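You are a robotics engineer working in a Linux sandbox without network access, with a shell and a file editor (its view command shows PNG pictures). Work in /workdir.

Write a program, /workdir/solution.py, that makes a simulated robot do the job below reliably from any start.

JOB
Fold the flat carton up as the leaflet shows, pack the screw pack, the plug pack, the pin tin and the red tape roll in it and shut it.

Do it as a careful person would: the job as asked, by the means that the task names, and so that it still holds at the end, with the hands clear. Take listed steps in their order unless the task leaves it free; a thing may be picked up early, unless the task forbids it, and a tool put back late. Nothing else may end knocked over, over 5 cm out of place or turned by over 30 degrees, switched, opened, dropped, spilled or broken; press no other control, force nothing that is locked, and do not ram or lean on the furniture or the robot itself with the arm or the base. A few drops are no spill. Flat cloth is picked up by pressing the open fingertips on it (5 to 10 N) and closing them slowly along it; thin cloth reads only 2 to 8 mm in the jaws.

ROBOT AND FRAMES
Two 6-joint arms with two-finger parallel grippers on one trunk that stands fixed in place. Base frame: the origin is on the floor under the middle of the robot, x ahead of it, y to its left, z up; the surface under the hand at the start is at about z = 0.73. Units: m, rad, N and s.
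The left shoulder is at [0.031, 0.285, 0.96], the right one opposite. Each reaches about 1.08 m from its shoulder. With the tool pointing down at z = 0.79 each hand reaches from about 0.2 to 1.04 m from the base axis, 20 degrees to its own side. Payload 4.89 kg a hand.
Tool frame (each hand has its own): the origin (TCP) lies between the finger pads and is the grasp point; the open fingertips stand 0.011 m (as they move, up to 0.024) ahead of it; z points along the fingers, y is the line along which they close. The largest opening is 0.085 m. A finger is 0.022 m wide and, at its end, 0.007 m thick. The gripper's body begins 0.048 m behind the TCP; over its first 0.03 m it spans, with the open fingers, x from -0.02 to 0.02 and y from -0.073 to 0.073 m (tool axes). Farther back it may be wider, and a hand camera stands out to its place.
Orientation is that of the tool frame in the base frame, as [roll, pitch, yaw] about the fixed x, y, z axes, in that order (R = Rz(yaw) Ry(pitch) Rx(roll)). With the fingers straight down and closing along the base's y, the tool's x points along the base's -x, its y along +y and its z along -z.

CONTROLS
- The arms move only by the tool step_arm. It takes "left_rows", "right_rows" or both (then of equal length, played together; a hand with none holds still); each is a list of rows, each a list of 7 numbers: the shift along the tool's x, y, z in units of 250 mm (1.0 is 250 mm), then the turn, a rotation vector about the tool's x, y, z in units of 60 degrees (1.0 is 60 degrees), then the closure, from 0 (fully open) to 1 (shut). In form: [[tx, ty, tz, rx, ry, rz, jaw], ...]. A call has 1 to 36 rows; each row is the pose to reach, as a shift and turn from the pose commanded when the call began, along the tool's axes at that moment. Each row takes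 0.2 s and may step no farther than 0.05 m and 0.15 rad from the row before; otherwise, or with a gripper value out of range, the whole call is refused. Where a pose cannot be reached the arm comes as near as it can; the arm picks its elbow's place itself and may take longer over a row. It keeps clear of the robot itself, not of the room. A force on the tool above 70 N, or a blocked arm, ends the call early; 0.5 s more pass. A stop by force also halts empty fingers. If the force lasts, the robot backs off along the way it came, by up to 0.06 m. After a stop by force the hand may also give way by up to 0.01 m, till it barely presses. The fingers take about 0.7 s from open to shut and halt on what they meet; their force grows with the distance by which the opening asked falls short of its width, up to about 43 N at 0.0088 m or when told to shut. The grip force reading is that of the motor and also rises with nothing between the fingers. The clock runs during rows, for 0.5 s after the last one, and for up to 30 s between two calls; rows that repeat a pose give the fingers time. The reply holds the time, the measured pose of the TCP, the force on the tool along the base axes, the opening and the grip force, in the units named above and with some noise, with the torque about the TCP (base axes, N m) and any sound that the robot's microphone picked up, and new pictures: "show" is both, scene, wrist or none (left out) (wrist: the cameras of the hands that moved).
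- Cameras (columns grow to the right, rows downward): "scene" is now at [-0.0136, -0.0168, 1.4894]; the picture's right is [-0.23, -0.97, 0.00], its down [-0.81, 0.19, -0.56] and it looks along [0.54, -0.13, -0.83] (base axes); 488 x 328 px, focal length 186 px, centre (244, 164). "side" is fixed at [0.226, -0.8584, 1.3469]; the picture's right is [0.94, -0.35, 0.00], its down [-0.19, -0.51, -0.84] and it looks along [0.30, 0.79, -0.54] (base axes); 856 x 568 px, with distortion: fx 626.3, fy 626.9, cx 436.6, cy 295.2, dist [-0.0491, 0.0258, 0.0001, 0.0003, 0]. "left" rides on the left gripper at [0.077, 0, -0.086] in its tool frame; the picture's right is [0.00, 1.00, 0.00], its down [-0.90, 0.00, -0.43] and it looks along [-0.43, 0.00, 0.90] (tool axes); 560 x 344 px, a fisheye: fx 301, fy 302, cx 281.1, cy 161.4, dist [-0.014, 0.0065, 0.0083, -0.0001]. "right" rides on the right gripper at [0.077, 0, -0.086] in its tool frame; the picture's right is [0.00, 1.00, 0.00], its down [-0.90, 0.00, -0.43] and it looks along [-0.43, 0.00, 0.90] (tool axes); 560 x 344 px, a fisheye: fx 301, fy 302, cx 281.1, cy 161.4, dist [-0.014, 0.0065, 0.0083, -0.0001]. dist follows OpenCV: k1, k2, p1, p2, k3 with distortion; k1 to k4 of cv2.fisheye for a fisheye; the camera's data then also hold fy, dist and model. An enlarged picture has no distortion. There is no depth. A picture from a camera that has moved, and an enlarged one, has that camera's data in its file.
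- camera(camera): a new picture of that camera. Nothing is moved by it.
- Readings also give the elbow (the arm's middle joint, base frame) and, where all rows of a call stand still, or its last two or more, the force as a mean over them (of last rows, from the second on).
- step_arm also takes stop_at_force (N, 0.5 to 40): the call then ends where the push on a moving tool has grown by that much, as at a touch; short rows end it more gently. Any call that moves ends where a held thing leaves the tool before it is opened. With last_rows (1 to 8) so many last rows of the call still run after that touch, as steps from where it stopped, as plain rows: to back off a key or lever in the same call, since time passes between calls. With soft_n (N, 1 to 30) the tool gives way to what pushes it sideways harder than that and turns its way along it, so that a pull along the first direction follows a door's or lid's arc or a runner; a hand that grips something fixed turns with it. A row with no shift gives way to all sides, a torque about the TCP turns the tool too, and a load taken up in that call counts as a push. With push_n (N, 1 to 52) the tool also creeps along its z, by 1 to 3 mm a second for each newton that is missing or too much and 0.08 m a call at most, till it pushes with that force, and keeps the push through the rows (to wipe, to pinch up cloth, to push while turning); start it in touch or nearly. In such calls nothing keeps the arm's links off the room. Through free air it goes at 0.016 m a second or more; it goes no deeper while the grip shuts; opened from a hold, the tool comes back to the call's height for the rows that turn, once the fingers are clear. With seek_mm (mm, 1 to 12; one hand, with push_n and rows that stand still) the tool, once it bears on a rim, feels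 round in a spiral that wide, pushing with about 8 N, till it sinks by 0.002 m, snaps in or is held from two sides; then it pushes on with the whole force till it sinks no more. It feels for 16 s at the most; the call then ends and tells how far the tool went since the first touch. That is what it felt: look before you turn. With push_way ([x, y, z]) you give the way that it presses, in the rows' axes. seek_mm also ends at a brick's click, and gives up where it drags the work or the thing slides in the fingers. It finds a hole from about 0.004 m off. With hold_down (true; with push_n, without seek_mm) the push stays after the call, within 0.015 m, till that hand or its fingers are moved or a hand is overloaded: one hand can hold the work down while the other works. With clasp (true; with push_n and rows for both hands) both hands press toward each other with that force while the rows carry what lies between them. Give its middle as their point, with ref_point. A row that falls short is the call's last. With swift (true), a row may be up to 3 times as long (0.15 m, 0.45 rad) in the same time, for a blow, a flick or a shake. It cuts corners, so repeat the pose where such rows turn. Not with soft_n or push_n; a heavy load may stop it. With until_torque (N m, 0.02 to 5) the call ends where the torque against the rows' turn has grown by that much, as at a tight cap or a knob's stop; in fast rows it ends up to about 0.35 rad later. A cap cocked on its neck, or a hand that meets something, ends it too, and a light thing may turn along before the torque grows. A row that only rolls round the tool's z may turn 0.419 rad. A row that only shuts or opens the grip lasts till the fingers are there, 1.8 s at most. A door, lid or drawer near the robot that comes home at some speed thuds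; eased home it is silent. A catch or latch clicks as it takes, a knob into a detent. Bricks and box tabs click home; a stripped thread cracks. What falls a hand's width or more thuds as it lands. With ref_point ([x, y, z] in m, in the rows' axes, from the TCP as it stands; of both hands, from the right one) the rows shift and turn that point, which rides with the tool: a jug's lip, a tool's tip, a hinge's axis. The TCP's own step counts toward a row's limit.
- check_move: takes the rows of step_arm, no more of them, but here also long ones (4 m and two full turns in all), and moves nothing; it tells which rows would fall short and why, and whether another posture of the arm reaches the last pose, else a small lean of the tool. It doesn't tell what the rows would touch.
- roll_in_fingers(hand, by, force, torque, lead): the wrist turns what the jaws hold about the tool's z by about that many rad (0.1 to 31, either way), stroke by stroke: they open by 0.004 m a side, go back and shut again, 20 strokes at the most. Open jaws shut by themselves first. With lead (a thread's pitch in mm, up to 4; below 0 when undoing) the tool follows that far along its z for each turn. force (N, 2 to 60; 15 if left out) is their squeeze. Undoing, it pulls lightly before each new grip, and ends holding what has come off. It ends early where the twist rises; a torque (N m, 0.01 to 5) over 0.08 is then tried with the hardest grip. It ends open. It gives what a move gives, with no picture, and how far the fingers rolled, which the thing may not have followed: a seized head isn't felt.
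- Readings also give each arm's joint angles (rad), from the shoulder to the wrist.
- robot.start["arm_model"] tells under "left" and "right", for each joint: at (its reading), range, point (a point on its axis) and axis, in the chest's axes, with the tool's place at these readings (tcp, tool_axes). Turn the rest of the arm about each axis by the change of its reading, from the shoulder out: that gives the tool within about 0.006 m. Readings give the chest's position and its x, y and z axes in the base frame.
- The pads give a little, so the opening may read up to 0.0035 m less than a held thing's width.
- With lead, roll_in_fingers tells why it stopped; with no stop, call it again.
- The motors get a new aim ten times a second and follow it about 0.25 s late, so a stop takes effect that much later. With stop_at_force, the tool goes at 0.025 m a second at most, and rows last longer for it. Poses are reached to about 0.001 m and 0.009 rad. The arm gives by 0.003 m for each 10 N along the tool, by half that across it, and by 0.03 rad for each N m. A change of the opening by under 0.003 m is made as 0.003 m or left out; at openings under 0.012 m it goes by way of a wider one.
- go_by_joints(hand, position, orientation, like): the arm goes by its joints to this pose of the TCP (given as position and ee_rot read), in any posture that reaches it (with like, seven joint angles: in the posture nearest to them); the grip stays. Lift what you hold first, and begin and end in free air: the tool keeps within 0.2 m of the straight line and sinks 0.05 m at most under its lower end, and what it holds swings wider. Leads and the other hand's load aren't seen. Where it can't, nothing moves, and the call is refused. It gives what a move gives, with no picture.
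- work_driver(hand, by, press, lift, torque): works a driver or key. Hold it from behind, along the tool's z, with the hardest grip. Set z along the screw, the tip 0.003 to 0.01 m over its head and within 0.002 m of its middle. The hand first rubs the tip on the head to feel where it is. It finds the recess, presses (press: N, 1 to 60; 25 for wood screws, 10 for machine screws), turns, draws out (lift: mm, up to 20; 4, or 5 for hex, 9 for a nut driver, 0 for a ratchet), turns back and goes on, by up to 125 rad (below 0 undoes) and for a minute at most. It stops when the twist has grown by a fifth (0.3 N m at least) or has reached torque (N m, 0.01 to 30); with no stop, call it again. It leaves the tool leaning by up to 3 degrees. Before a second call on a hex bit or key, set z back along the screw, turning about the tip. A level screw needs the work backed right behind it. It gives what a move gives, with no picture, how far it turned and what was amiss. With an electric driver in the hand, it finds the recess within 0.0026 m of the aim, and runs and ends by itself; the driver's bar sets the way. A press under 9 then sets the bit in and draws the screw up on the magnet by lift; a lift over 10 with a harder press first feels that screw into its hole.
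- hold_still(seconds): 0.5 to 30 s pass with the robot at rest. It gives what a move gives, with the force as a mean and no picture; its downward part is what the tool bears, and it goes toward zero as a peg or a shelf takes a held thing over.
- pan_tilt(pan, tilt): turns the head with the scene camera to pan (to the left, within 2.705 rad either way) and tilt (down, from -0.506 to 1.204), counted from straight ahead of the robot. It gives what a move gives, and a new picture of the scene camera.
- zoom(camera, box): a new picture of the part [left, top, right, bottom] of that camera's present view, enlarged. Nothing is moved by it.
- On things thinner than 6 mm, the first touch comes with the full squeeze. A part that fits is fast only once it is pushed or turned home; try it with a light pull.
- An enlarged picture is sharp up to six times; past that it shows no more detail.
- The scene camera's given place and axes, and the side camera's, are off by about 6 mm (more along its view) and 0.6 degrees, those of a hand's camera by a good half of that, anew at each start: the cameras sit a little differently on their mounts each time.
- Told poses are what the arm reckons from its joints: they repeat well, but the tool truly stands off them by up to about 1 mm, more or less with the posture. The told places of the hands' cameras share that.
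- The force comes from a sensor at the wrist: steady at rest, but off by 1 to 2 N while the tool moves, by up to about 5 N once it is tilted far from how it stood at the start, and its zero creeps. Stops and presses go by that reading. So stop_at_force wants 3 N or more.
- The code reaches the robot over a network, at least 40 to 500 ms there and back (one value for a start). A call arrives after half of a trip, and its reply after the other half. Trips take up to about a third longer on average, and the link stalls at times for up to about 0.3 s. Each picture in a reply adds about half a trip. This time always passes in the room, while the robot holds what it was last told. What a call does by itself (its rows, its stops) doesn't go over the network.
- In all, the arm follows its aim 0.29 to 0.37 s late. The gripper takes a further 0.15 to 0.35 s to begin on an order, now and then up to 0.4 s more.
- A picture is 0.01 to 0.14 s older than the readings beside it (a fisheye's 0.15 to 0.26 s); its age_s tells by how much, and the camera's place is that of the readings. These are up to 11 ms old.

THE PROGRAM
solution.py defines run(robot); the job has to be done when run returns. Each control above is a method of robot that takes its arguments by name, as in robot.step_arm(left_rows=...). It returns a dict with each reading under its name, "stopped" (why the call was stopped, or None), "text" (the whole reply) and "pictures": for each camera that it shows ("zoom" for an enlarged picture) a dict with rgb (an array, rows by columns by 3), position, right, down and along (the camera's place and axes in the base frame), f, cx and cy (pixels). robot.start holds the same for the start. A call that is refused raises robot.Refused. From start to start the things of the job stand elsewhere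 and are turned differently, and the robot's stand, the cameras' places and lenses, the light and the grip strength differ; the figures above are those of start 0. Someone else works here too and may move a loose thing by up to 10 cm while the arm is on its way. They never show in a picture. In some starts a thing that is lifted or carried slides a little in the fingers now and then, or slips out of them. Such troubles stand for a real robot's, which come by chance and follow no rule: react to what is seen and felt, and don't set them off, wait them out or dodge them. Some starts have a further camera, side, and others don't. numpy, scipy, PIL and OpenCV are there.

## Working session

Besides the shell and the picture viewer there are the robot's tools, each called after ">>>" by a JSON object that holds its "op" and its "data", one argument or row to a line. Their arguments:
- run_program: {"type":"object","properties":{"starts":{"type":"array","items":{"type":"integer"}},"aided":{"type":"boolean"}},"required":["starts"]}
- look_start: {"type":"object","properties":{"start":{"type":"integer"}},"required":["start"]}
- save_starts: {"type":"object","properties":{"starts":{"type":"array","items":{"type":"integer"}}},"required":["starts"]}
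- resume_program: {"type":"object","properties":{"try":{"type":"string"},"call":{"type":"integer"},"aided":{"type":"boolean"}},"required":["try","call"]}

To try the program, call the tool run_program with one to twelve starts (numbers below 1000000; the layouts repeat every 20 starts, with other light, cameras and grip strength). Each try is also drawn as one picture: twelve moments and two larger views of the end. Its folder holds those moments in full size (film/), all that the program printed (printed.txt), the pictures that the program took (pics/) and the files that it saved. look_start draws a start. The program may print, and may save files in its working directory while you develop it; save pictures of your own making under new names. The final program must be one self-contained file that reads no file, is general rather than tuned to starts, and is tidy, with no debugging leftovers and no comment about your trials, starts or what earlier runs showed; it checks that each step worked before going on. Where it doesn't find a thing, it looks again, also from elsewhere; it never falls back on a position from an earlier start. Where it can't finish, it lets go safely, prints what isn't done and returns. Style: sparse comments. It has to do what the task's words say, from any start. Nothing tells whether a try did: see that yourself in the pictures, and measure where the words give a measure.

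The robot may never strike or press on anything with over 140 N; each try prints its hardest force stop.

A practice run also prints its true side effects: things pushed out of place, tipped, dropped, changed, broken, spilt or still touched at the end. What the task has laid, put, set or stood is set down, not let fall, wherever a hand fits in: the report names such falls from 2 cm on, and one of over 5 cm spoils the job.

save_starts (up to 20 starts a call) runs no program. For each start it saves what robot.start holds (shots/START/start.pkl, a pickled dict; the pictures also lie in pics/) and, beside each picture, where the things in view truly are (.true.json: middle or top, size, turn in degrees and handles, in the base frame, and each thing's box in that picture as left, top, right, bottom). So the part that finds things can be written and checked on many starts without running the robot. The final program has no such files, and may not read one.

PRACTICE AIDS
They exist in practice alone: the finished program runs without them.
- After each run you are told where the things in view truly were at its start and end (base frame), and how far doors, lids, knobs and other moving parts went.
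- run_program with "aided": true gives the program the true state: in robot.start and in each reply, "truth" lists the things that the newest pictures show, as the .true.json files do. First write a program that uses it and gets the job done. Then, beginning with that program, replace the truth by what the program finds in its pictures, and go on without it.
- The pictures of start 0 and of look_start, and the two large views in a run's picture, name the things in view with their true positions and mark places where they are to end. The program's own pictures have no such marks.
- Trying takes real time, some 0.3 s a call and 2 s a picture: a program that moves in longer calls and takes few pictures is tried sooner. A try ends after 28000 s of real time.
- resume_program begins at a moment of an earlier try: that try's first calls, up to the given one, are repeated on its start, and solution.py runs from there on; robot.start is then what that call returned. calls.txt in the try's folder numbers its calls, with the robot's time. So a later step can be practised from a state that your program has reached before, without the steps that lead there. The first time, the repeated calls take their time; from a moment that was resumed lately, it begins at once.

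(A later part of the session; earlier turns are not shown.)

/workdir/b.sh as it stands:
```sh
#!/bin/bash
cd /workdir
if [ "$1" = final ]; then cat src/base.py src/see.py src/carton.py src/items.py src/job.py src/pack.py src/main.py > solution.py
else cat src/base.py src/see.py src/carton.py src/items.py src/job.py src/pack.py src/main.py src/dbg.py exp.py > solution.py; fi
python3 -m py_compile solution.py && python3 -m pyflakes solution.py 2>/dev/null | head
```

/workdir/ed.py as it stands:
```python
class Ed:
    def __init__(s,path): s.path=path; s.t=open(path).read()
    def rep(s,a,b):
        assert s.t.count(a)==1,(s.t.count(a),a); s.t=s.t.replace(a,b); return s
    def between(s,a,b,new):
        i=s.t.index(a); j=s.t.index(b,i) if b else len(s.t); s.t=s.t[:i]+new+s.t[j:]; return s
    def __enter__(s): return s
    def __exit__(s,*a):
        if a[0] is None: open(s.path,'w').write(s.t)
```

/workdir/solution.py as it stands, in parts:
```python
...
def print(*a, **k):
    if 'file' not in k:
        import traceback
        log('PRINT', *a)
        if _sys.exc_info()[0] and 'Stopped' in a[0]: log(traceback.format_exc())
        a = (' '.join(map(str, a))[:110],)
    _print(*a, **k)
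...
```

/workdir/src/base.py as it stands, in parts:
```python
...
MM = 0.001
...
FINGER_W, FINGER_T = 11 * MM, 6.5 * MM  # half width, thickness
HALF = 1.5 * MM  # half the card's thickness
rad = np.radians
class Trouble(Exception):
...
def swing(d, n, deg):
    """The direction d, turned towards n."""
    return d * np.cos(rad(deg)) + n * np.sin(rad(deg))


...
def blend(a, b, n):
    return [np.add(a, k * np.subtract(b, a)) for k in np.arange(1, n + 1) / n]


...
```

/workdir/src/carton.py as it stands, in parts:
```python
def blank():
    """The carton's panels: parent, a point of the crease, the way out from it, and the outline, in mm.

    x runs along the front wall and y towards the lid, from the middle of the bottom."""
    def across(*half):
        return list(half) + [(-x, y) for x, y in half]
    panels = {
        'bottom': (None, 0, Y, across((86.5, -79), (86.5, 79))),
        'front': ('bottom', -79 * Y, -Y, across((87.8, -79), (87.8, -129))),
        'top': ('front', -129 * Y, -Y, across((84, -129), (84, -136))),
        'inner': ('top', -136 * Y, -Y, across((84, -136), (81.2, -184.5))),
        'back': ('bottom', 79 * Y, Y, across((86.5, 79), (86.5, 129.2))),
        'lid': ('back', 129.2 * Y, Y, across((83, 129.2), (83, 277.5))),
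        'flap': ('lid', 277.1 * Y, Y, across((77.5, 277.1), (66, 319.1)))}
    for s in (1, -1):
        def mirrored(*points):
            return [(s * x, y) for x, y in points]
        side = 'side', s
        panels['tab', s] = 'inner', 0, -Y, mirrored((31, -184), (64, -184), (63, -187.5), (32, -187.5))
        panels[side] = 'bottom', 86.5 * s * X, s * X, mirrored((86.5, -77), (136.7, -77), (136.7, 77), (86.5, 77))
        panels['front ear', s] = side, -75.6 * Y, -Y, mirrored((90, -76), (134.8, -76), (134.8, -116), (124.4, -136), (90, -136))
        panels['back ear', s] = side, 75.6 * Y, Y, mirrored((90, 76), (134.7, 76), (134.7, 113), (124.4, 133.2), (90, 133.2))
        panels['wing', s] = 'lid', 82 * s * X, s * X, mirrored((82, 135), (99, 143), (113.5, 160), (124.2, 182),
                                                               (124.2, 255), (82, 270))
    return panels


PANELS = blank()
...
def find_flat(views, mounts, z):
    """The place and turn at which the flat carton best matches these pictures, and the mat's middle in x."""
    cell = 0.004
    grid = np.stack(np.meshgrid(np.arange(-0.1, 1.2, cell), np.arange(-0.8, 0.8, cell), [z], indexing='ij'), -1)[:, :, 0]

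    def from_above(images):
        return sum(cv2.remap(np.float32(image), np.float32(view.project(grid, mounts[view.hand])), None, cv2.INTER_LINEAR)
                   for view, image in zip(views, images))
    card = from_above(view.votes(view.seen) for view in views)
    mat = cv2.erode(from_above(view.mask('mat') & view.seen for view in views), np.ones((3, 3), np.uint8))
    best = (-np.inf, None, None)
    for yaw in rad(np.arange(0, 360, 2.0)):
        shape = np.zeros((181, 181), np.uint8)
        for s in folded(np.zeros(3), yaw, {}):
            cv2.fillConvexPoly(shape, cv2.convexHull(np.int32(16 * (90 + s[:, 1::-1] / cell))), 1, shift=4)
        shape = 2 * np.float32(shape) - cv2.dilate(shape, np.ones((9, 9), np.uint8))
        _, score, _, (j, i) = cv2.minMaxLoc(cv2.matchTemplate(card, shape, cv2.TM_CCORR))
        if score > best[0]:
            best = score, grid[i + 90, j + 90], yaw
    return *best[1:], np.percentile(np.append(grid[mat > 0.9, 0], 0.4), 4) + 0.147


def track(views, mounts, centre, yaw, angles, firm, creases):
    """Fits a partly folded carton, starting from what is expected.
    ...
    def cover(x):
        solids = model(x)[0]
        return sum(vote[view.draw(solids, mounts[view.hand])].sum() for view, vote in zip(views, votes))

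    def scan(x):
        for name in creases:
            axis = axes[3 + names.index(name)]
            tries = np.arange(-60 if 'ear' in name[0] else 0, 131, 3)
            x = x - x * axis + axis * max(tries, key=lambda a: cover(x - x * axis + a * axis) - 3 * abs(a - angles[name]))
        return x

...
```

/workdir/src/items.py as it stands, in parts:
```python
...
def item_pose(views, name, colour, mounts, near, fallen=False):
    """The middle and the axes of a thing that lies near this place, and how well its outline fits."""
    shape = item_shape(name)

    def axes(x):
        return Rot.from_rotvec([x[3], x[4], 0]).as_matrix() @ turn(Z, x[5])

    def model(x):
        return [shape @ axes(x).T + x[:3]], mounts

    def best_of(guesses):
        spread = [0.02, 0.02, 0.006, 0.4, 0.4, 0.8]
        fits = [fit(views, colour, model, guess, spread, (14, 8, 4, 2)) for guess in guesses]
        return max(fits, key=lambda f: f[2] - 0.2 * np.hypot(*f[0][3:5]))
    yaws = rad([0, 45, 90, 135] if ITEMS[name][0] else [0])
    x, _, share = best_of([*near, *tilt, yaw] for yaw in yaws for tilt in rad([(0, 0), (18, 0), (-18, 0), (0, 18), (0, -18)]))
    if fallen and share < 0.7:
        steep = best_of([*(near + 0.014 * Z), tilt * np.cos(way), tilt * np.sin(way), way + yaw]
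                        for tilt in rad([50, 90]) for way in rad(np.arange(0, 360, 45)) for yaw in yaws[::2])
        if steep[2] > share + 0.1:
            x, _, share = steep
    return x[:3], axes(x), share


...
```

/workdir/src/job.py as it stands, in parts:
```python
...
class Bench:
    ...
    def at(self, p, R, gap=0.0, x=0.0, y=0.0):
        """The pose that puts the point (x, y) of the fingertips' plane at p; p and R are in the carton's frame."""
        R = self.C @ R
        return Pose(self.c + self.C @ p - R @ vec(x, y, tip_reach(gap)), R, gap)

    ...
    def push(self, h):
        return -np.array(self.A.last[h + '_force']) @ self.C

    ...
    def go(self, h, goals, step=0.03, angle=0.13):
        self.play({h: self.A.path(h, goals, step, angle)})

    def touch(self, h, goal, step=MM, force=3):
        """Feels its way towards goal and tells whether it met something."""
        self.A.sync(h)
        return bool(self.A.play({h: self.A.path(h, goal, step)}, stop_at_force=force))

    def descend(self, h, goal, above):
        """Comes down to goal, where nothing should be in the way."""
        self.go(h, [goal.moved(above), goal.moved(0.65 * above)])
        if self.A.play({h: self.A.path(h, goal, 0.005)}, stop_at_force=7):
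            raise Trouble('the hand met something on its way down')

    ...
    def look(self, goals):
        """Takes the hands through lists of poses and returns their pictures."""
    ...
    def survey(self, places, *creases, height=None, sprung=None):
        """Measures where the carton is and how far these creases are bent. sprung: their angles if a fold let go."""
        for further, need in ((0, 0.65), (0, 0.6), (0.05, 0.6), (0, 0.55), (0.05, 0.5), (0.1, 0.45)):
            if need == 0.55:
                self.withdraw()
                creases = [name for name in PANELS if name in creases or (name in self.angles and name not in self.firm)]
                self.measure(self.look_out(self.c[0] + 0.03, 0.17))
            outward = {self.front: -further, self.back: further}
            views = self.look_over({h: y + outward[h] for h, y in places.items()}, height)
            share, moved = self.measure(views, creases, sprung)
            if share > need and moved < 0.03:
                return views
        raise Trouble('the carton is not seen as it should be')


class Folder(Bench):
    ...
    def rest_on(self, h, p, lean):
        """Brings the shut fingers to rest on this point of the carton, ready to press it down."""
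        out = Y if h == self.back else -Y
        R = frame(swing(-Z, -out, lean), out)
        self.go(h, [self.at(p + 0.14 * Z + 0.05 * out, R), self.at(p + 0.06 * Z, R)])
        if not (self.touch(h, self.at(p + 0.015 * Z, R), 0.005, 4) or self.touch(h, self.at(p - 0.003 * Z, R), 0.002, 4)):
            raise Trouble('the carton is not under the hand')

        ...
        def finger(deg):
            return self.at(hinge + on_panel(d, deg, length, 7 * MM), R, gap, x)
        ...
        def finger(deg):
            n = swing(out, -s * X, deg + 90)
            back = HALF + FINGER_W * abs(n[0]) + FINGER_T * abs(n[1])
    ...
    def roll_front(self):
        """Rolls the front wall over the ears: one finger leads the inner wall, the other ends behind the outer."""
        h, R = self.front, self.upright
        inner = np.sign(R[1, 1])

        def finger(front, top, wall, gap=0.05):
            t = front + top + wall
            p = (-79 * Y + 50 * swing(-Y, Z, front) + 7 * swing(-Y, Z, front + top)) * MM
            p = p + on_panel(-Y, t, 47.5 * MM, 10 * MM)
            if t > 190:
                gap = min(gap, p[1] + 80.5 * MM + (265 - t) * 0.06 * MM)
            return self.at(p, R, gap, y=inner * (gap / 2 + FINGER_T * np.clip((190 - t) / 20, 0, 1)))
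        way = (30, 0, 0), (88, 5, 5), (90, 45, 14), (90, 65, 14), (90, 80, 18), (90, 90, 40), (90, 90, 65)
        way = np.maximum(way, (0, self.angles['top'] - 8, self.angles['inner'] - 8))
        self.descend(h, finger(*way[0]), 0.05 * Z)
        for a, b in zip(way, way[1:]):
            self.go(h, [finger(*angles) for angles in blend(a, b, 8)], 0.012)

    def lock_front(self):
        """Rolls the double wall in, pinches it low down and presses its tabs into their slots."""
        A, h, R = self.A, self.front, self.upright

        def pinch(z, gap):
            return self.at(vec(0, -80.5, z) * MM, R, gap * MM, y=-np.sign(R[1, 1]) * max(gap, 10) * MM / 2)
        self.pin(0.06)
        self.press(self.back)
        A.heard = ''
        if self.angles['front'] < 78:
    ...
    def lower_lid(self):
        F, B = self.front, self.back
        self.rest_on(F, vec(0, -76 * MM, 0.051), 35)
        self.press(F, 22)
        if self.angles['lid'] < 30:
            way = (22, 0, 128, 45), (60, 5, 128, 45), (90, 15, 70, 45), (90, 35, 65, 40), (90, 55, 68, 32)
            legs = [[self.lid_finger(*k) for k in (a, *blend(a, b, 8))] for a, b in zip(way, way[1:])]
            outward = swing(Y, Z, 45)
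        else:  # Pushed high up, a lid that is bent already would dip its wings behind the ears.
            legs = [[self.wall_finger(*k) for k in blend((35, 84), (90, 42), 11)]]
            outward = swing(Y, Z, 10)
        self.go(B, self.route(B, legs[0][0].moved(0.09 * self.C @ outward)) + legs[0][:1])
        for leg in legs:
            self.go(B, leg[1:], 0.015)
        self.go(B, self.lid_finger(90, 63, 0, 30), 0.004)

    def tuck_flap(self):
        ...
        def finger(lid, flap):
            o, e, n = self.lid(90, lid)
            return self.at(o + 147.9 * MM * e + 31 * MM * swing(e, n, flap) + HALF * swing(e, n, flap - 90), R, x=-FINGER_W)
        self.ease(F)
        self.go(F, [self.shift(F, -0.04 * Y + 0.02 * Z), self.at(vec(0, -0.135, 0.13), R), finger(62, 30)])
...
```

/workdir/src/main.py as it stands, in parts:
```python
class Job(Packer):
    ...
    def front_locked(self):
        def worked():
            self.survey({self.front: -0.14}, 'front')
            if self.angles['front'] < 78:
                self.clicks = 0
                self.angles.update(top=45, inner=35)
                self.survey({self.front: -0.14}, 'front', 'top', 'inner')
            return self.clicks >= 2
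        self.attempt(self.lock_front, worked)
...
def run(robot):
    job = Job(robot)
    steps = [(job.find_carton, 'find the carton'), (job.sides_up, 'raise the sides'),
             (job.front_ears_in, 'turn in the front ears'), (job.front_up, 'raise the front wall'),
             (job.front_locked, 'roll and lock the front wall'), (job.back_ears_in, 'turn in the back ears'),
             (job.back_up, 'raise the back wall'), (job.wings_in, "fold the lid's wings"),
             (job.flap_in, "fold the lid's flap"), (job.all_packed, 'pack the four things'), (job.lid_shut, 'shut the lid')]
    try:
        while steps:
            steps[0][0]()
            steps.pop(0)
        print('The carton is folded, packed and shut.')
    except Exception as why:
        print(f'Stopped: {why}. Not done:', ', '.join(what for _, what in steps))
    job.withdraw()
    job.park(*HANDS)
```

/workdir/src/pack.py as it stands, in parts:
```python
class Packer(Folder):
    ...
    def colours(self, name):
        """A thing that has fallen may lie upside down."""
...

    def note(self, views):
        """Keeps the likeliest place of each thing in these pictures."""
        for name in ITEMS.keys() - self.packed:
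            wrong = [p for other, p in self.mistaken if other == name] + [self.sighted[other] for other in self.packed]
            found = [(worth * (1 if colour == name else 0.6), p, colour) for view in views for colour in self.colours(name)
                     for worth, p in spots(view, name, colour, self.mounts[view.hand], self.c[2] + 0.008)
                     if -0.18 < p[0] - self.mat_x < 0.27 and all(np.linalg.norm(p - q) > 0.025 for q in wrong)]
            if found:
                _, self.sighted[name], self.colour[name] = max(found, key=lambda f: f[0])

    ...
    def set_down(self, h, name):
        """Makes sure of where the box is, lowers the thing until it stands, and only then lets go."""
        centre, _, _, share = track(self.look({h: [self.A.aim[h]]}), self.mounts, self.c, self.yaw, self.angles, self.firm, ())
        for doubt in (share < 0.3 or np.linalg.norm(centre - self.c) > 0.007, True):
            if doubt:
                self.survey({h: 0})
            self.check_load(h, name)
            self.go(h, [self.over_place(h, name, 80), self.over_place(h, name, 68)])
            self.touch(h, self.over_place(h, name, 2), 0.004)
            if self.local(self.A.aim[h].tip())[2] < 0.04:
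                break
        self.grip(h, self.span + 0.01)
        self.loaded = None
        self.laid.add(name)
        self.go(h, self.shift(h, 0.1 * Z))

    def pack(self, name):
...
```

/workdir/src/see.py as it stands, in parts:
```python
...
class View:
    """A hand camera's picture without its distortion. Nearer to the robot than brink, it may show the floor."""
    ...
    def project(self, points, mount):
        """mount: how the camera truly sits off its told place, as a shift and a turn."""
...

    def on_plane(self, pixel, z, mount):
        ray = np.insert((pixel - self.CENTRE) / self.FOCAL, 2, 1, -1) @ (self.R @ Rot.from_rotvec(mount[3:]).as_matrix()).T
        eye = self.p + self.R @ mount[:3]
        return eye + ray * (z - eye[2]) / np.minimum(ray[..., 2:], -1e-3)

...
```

```bash
cd /workdir; for r in $(ls runs | grep -E '^0(5[1-5]|66)'); do echo -n "$(grep -c 'let_go_front:[0-9]*<lock_front' runs/$r/log.txt):$(grep roll_front runs/$r/log.txt | grep -oE ' F=\[[^]]*\]' | awk -F'[],]' '{if(-$3>m)m=-$3}END{print m}') "; done; echo
python3 - <<'E'
from ed import Ed
with Ed('src/job.py') as e:
    e.rep("        def finger(front, top, wall, gap=0.05):\n","        def finger(front, top, wall, gap):\n")
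    e.between("        way = (30, 0, 0), (88, 5, 5)","\n    def lock_front",'''        way, gap = [(30, 0, 0), (88, 5, 5), (90, 45, 14), (90, 65, 14), (90, 80, 18)], 0.05
        if self.angles['top'] > 30:  # Bent before, it no longer lifts the front wall and is drawn in over the ears.
            way, gap = [(35, 50, 15), (52, 95, 26), (70, 95, 18), (82, 92, 16), (90, 90, 22)], 0.08
        way += [(90, 90, 40), (90, 90, 65)]
        self.descend(h, finger(*way[0], gap), 0.05 * Z)
        for a, b in zip(way, way[1:]):
            self.go(h, [finger(*angles, gap) for angles in blend(a, b, 8)], 0.012)
            if -self.push(h)[2] > 25:
                raise Trouble('the front wall does not roll in')
''')
with Ed('src/main.py') as e:
    e.between("            self.survey({self.front: -0.14}, 'front')\n            if self.angles","            return self.clicks >= 2",'''            self.survey({self.front: -0.14}, 'front', sprung=dict(front=50, top=57, inner=22))
            if self.angles['front'] < 78:
                self.clicks = 0
''')
E
bash b.sh
```

```text
0:6 0:6 0:5 0:5 0:6 0:6 0:6 0:6 0:6 0:6 0:6 0:6 0:6 0:6 0:6 0: 1:6 1:6 1:5 1:7 1:6 1:6 1:5 1:7 1:6 1:6 1:6 1:7 
```

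>>> {"op": "resume_program", "data": {
  "try": "066_start127",
  "call": 88,
  "aided": true
}}

```text
start 127: the program ran to its end; ended at 337 s after 43 calls; force stops 0; side effects: none; picture: runs/071_start127/film.png
truly, at the start (base frame, m): flat carton middle [0.588, 0.037, 0.743], turned -180.0 degrees; screw pack middle [0.571, 0.271, 0.752], turned 8.0 degrees; flat carton inside top [0.588, 0.035, 0.745], turned -180.0 degrees; plug pack middle [0.641, 0.339, 0.752], turned -3.0 degrees; pin tin middle [0.697, -0.434, 0.751], turned 55.0 degrees; red tape roll middle [0.558, -0.349, 0.751], turned 60.0 degrees; flat carton inner wall middle [0.588, 0.197, 0.743], turned to 0.0 degrees (shut 90.0, open 0.0); flat carton left front ear middle [0.7, 0.142, 0.743], turned to -0.0 degrees (shut 90.0, open 0.0); flat carton wall top middle [0.588, 0.169, 0.743], turned to -0.0 degrees (shut 90.0, open 0.0); flat carton front wall middle [0.588, 0.141, 0.743], turned to -0.0 degrees (shut 90.0, open 0.0); flat carton left side middle [0.7, 0.037, 0.743], turned to 0.0 degrees (shut 90.0, open 0.0); flat carton lid flap middle [0.589, -0.261, 0.743], turned to 0.0 degrees (shut 90.0, open 0.0); flat carton right front ear middle [0.477, 0.142, 0.743], turned to -0.0 degrees (shut 90.0, open 0.0); flat carton left lid wing middle [0.69, -0.17, 0.743], turned to 0.0 degrees (shut 90.0, open 0.0); flat carton lid middle [0.589, -0.167, 0.743], turned to 0.0 degrees (shut 90.0, open 0.0); flat carton right side middle [0.477, 0.037, 0.743], turned to 0.0 degrees (shut 90.0, open 0.0)
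truly, at the end (base frame, m): flat carton middle [0.592, 0.038, 0.743], turned -180.0 degrees; screw pack middle [0.571, 0.271, 0.752], turned 8.0 degrees; flat carton inside top [0.592, 0.036, 0.745], turned -180.0 degrees; plug pack middle [0.641, 0.339, 0.752], turned -3.0 degrees; pin tin middle [0.697, -0.434, 0.751], turned 55.0 degrees; red tape roll middle [0.558, -0.349, 0.751], turned 60.0 degrees; flat carton lid flap middle [0.593, -0.26, 0.744], turned to 0.0 degrees (shut 90.0, open 0.0); flat carton right lid wing middle [0.491, -0.169, 0.744], turned to 0.0 degrees (shut 90.0, open 0.0); flat carton lid middle [0.592, -0.166, 0.744], turned to -0.4 degrees (shut 90.0, open 0.0); flat carton right back ear middle [0.489, -0.06, 0.769], turned to -38.9 degrees (shut 90.0, open 0.0); flat carton right front ear middle [0.535, 0.113, 0.768], turned to 89.6 degrees (shut 90.0, open 0.0); flat carton wall top middle [0.591, 0.114, 0.793], turned to 94.3 degrees (shut 90.0, open 0.0); flat carton left lid wing middle [0.694, -0.168, 0.744], turned to 0.0 degrees (shut 90.0, open 0.0); flat carton back wall middle [0.592, -0.067, 0.744], turned to 0.3 degrees (shut 90.0, open 0.0); flat carton front wall middle [0.591, 0.117, 0.769], turned to 89.5 degrees (shut 90.0, open 0.0); flat carton inner wall middle [0.591, 0.11, 0.768], turned to 84.9 degrees (shut 90.0, open 0.0)
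truly, parts that move: flat carton inner wall turns from 90 (shut) to 0 (open) degrees: 0 at the start, 0 to 111.8 on the way, 84.9 at the end; flat carton left front ear turns from 90 (shut) to 0 (open) degrees: -0 at the start, -0 to 95.8 on the way, 89.6 at the end; flat carton wall top turns from 90 (shut) to 0 (open) degrees: -0 at the start, -0 to 98.4 on the way, 94.3 at the end; flat carton front wall turns from 90 (shut) to 0 (open) degrees: -0 at the start, -0 to 90.7 on the way, 89.5 at the end; flat carton left side turns from 90 (shut) to 0 (open) degrees: 0 at the start, 0 to 91.9 on the way, 91.4 at the end; flat carton lid flap turns from 90 (shut) to 0 (open) degrees: 0 at the start, 0 to 0 on the way, 0 at the end; flat carton right front ear turns from 90 (shut) to 0 (open) degrees: -0 at the start, -0 to 95.6 on the way, 89.6 at the end; flat carton left lid wing turns from 90 (shut) to 0 (open) degrees: 0 at the start, 0 to 0 on the way, 0 at the end
```

```bash
cd /workdir; r=$(ls runs | tail -1); echo $r; cut -c1-175 runs/$r/log.txt | tail -n +12 | grep -vE 'press:|lock_front:8[3-9][0-9]<att' | head -24; tail -1 runs/$r/log.txt | cut -c1-150
```

```text
071_start127
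      snap #100 true-est=(0.7,-3.5,-0.2) fr=52 to=56 in=25 s+=92 fe+=90 be+=-39 s-=92 fe-=89 be-=-38
#101 t=271 look:584<look_over:605 | F tip=[28.8, -140.1, 159.7] F=[0, -1, 0] gap=85.0
   SURVEY moved=(0.5,-3.2,0.1) share=0.92 fr=51 fe+=84 fe-=84 s+=89 s-=92 be-=-38 be+=-38 to=58 in=23 || true-est=(0.2,-0.3,-0.4) fr=52 to=56 in=25 s+=92 fe+=90 be+=-39 s-=92 
#103 t=276 descend:548<roll_front:809 | F tip=[0.1, -162.1, 105.2] F=[0, 0, -1] gap=80.0 oF=[-4, -1, -28]
#104 t=278 descend:549<roll_front:809 | F tip=[0.2, -162.1, 72.7] F=[0, 0, -1] gap=80.0 oF=[-2, 0, -29]
#105 t=281 roll_front:811<lock_front:825 | F tip=[-0.4, -112.1, 51.0] F=[0, 0, -4] gap=80.3 oF=[-1, 0, -28]
#106 t=284 roll_front:811<lock_front:825 | F tip=[-0.5, -94.0, 49.3] F=[1, 1, -2] gap=80.0 oF=[-1, -1, -29]
#107 t=287 roll_front:811<lock_front:825 | F tip=[-0.3, -82.1, 44.9] F=[1, 0, -2] gap=80.0 oF=[-1, 0, -29]
#108 t=290 roll_front:811<lock_front:825 | F tip=[-0.4, -60.7, 37.4] F=[1, -1, -2] gap=48.0 oF=[-1, 0, -29]
#109 t=292 roll_front:811<lock_front:825 | F tip=[-0.9, -62.6, 27.0] F=[0, 0, -3] gap=40.0 oF=[-1, 0, -29]
#110 t=295 roll_front:811<lock_front:825 | F tip=[-0.6, -67.6, 18.0] F=[1, -1, -4] gap=26.4 oF=[0, 0, -28]
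#117 t=308 grip:553<let_go_front:860 | F tip=[-0.3, -75.2, 8.6] F=[0, -1, 0] gap=30.0 oF=[0, 0, -28]
#118 t=310 let_go_front:861<lock_front:838 | F tip=[-0.4, -75.4, 88.5] F=[0, 0, 0] gap=30.4 oF=[1, 0, -28]
#126 t=321 ease:695<lock_front:847 | B tip=[-0.2, 62.8, 7.2] F=[0, 0, 0] gap=0.0
#127 t=324 look:584<look_over:605 | F tip=[28.0, -140.5, 160.2] F=[1, 0, 0] gap=84.8
   SURVEY moved=(-1.6,-0.3,0.1) share=0.93 fr=89 fe+=85 fe-=85 s+=90 s-=92 be-=-38 be+=-39 to=90 in=90 || true-est=(-0.1,-0.9,-0.4) fr=90 to=94 in=85 s+=91 fe+=90 be+=-39 s-=9
#128 t=328 withdraw:579<front_locked:1288 | B tip=[2.3, 106.3, 124.9] F=[0, 0, 1] gap=0.0
#129 t=332 look:584<look_over:605 | F tip=[29.5, -140.3, 159.2] F=[0, -1, 0] gap=84.8 | B tip=[29.2, 200.4, 159.2] F=[0, 0, 0] gap=85.0
   SURVEY moved=(0.4,-1.0,-0.1) share=0.90 be-=-37 be+=-38 || true-est=(-0.5,0.0,-0.3) fr=90 to=94 in=85 s+=91 fe+=90 be+=-39 s-=91 fe-=90 be-=-38
#130 t=336 park:1051 | F tip=[138.3, -361.0, 257.8] F=[0, -1, 0] gap=84.8 | B tip=[144.4, 359.4, 255.8] F=[0, 0, 0] gap=85.0
      snap #131 true-est=(-0.5,0.0,-0.3) fr=90 to=94 in=85 s+=91 fe+=90 be+=-39 s-=91 fe-=90 be-=-38
END true-est=(-0.5,0.0,-0.3) fr=90 to=94 in=85 s+=91 fe+=90 be+=-39 s-=91 fe-=90 be-=-38 scre=[19, -233, 9],0 plug=[-51, -301, 9],0 pin =[-103, 473, 8],0 red =[36, 387, 8],0
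END true-est=(-0.5,0.0,-0.3) fr=90 to=94 in=85 s+=91 fe+=90 be+=-39 s-=91 fe-=90 be-=-38 scre=[19, -233, 9],0 plug=[-51, -301, 9],0 pin =[-103, 473, 8
```

```bash
cd /workdir; bash b.sh final; awk 'length>120{print FILENAME":"FNR": "length}' src/base.py src/see.py src/carton.py src/items.py src/job.py src/pack.py src/main.py; wc solution.py; python3 - <<'E'
import ast,re,collections
s=open('solution.py').read(); t=ast.parse(s)
names=[n.name for n in ast.walk(t) if isinstance(n,(ast.FunctionDef,ast.ClassDef))]+[x.id for n in t.body if isinstance(n,ast.Assign) for x in ast.walk(n.targets[0]) if isinstance(x,ast.Name)]
print([n for n in names if len(re.findall(r'\b'+n+r'\b',s))<2])
for f in ast.walk(t):
    if isinstance(f,ast.FunctionDef):
        st={n.id for n in ast.walk(f) if isinstance(n,ast.Name) and isinstance(n.ctx,ast.Store)}|{a.arg for a in f.args.args}
        ld={n.id for n in ast.walk(f) if isinstance(n,ast.Name) and isinstance(n.ctx,ast.Load)}
        u=st-ld-{'_','self'}
        if u: print(f.name,u)
E
```

```text
src/see.py:58: 123
src/carton.py:23: 129
src/carton.py:24: 125
src/carton.py:49: 121
src/carton.py:52: 122
src/carton.py:88: 122
src/items.py:47: 126
src/job.py:173: 121
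src/job.py:191: 122
src/job.py:510: 124
src/pack.py:23: 123
src/pack.py:212: 127
src/main.py:99: 124
 1353  8416 65124 solution.py
['run']
```

```bash
cd /workdir; python3 - <<'E'
from ed import Ed
with Ed('src/see.py') as e:
    e.rep('''        ray = np.insert((pixel - self.CENTRE) / self.FOCAL, 2, 1, -1) @ (self.R @ Rot.from_rotvec(mount[3:]).as_matrix()).T
        eye = self.p + self.R @ mount[:3]
''','''        eye, axes = self.p + self.R @ mount[:3], self.R @ Rot.from_rotvec(mount[3:]).as_matrix()
        ray = np.insert((pixel - self.CENTRE) / self.FOCAL, 2, 1, -1) @ axes.T
''')
with Ed('src/carton.py') as e:
    e.between("        panels['front ear', s]","    return panels",'''        panels['front ear', s] = side, -75.6 * Y, -Y, mirrored(
            (90, -76), (134.8, -76), (134.8, -116), (124.4, -136), (90, -136))
        panels['back ear', s] = side, 75.6 * Y, Y, mirrored(
            (90, 76), (134.7, 76), (134.7, 113), (124.4, 133.2), (90, 133.2))
        panels['wing', s] = 'lid', 82 * s * X, s * X, mirrored(
            (82, 135), (99, 143), (113.5, 160), (124.2, 182), (124.2, 255), (82, 270))
''')
    e.between("    grid = np.stack(np.meshgrid","    card = from_above",'''    xs, ys = np.meshgrid(np.arange(-0.1, 1.2, cell), np.arange(-0.8, 0.8, cell), indexing='ij')
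    grid = np.dstack([xs, ys, np.full_like(xs, z)])
    maps = [np.float32(view.project(grid, mounts[view.hand])) for view in views]

    def from_above(images):
        return sum(cv2.remap(np.float32(image), where, None, cv2.INTER_LINEAR) for image, where in zip(images, maps))
''')
    e.rep('''            tries = np.arange(-60 if 'ear' in name[0] else 0, 131, 3)
            x = x - x * axis + axis * max(tries, key=lambda a: cover(x - x * axis + a * axis) - 3 * abs(a - angles[name]))
''','''            rest, tries = x - x * axis, np.arange(-60 if 'ear' in name[0] else 0, 131, 3)
            x = rest + axis * max(tries, key=lambda a: cover(rest + a * axis) - 3 * abs(a - angles[name]))
''')
with Ed('src/items.py') as e:
    e.rep('''    x, _, share = best_of([*near, *tilt, yaw] for yaw in yaws for tilt in rad([(0, 0), (18, 0), (-18, 0), (0, 18), (0, -18)]))
''','''    tilts = rad([(0, 0), (18, 0), (-18, 0), (0, 18), (0, -18)])
    x, _, share = best_of([*near, *tilt, yaw] for yaw in yaws for tilt in tilts)
''')
with Ed('src/job.py') as e:
    e.rep('''                creases = [name for name in PANELS if name in creases or (name in self.angles and name not in self.firm)]
''','''                creases = [name for name in PANELS if name in creases or name in self.angles.keys() - self.firm]
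''')
    e.rep('''        if not (self.touch(h, self.at(p + 0.015 * Z, R), 0.005, 4) or self.touch(h, self.at(p - 0.003 * Z, R), 0.002, 4)):
''','''        if not any(self.touch(h, self.at(p + z * Z, R), step, 4) for z, step in ((0.015, 0.005), (-0.003, 0.002))):
''')
    e.rep('''            return self.at(o + 147.9 * MM * e + 31 * MM * swing(e, n, flap) + HALF * swing(e, n, flap - 90), R, x=-FINGER_W)
''','''            p = o + 147.9 * MM * e + 31 * MM * swing(e, n, flap) + HALF * swing(e, n, flap - 90)
            return self.at(p, R, x=-FINGER_W)
''')
    e.rep("blend((35, 84), (90, 42), 11)","blend((36, 81), (90, 42), 11)")
with Ed('src/pack.py') as e:
    e.rep('''            found = [(worth * (1 if colour == name else 0.6), p, colour) for view in views for colour in self.colours(name)
''','''            found = [(worth * (1 if colour == name else 0.6), p, colour)
                     for view in views for colour in self.colours(name)
''')
    e.rep('''        centre, _, _, share = track(self.look({h: [self.A.aim[h]]}), self.mounts, self.c, self.yaw, self.angles, self.firm, ())
''','''        views = self.look({h: [self.A.aim[h]]})
        centre, _, _, share = track(views, self.mounts, self.c, self.yaw, self.angles, self.firm, ())
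''')
with Ed('src/main.py') as e:
    e.rep('''(job.all_packed, 'pack the four things'), (job.lid_shut, 'shut the lid')]''','''(job.all_packed, 'pack the four things'),
             (job.lid_shut, 'shut the lid')]''')
E
echo "" > exp.py; bash b.sh; awk 'length>120{print FILENAME":"FNR": "length}' src/base.py src/see.py src/carton.py src/items.py src/job.py src/pack.py src/main.py; cat sum.sh; cat dg.sh
```

```text
#!/bin/bash
for r in runs/$1_*; do r=${r#runs/}; echo "== $r"; bash lg.sh $r ${2:-170} | sed 's/fr=[0-9]* to=[0-9]* in=[0-9]* //; s/s[+-]=9[01] fe[+-]=[0-9]* //g' | grep -v "ITEM" | head -${3:-14}; grep -h "ITEM" runs/$r/log.txt | awk '{printf "%s ", $0}' | grep -oE "share [0-9.]+" | tr '\n' ' '; grep -h GRASP runs/$r/log.txt | tr -s ' ' | tr '\n' ' '; echo; done
#!/bin/bash
grep -h "DROPPED\|ITEM\|GRASP\|PRINT\|out of reach\|END\|slide:\|topple" runs/$1*/log.txt | awk '{k=$1 $2 $3; if(k!=p) print; p=k}' | cut -c1-${2:-130} | head -${3:-36}
```

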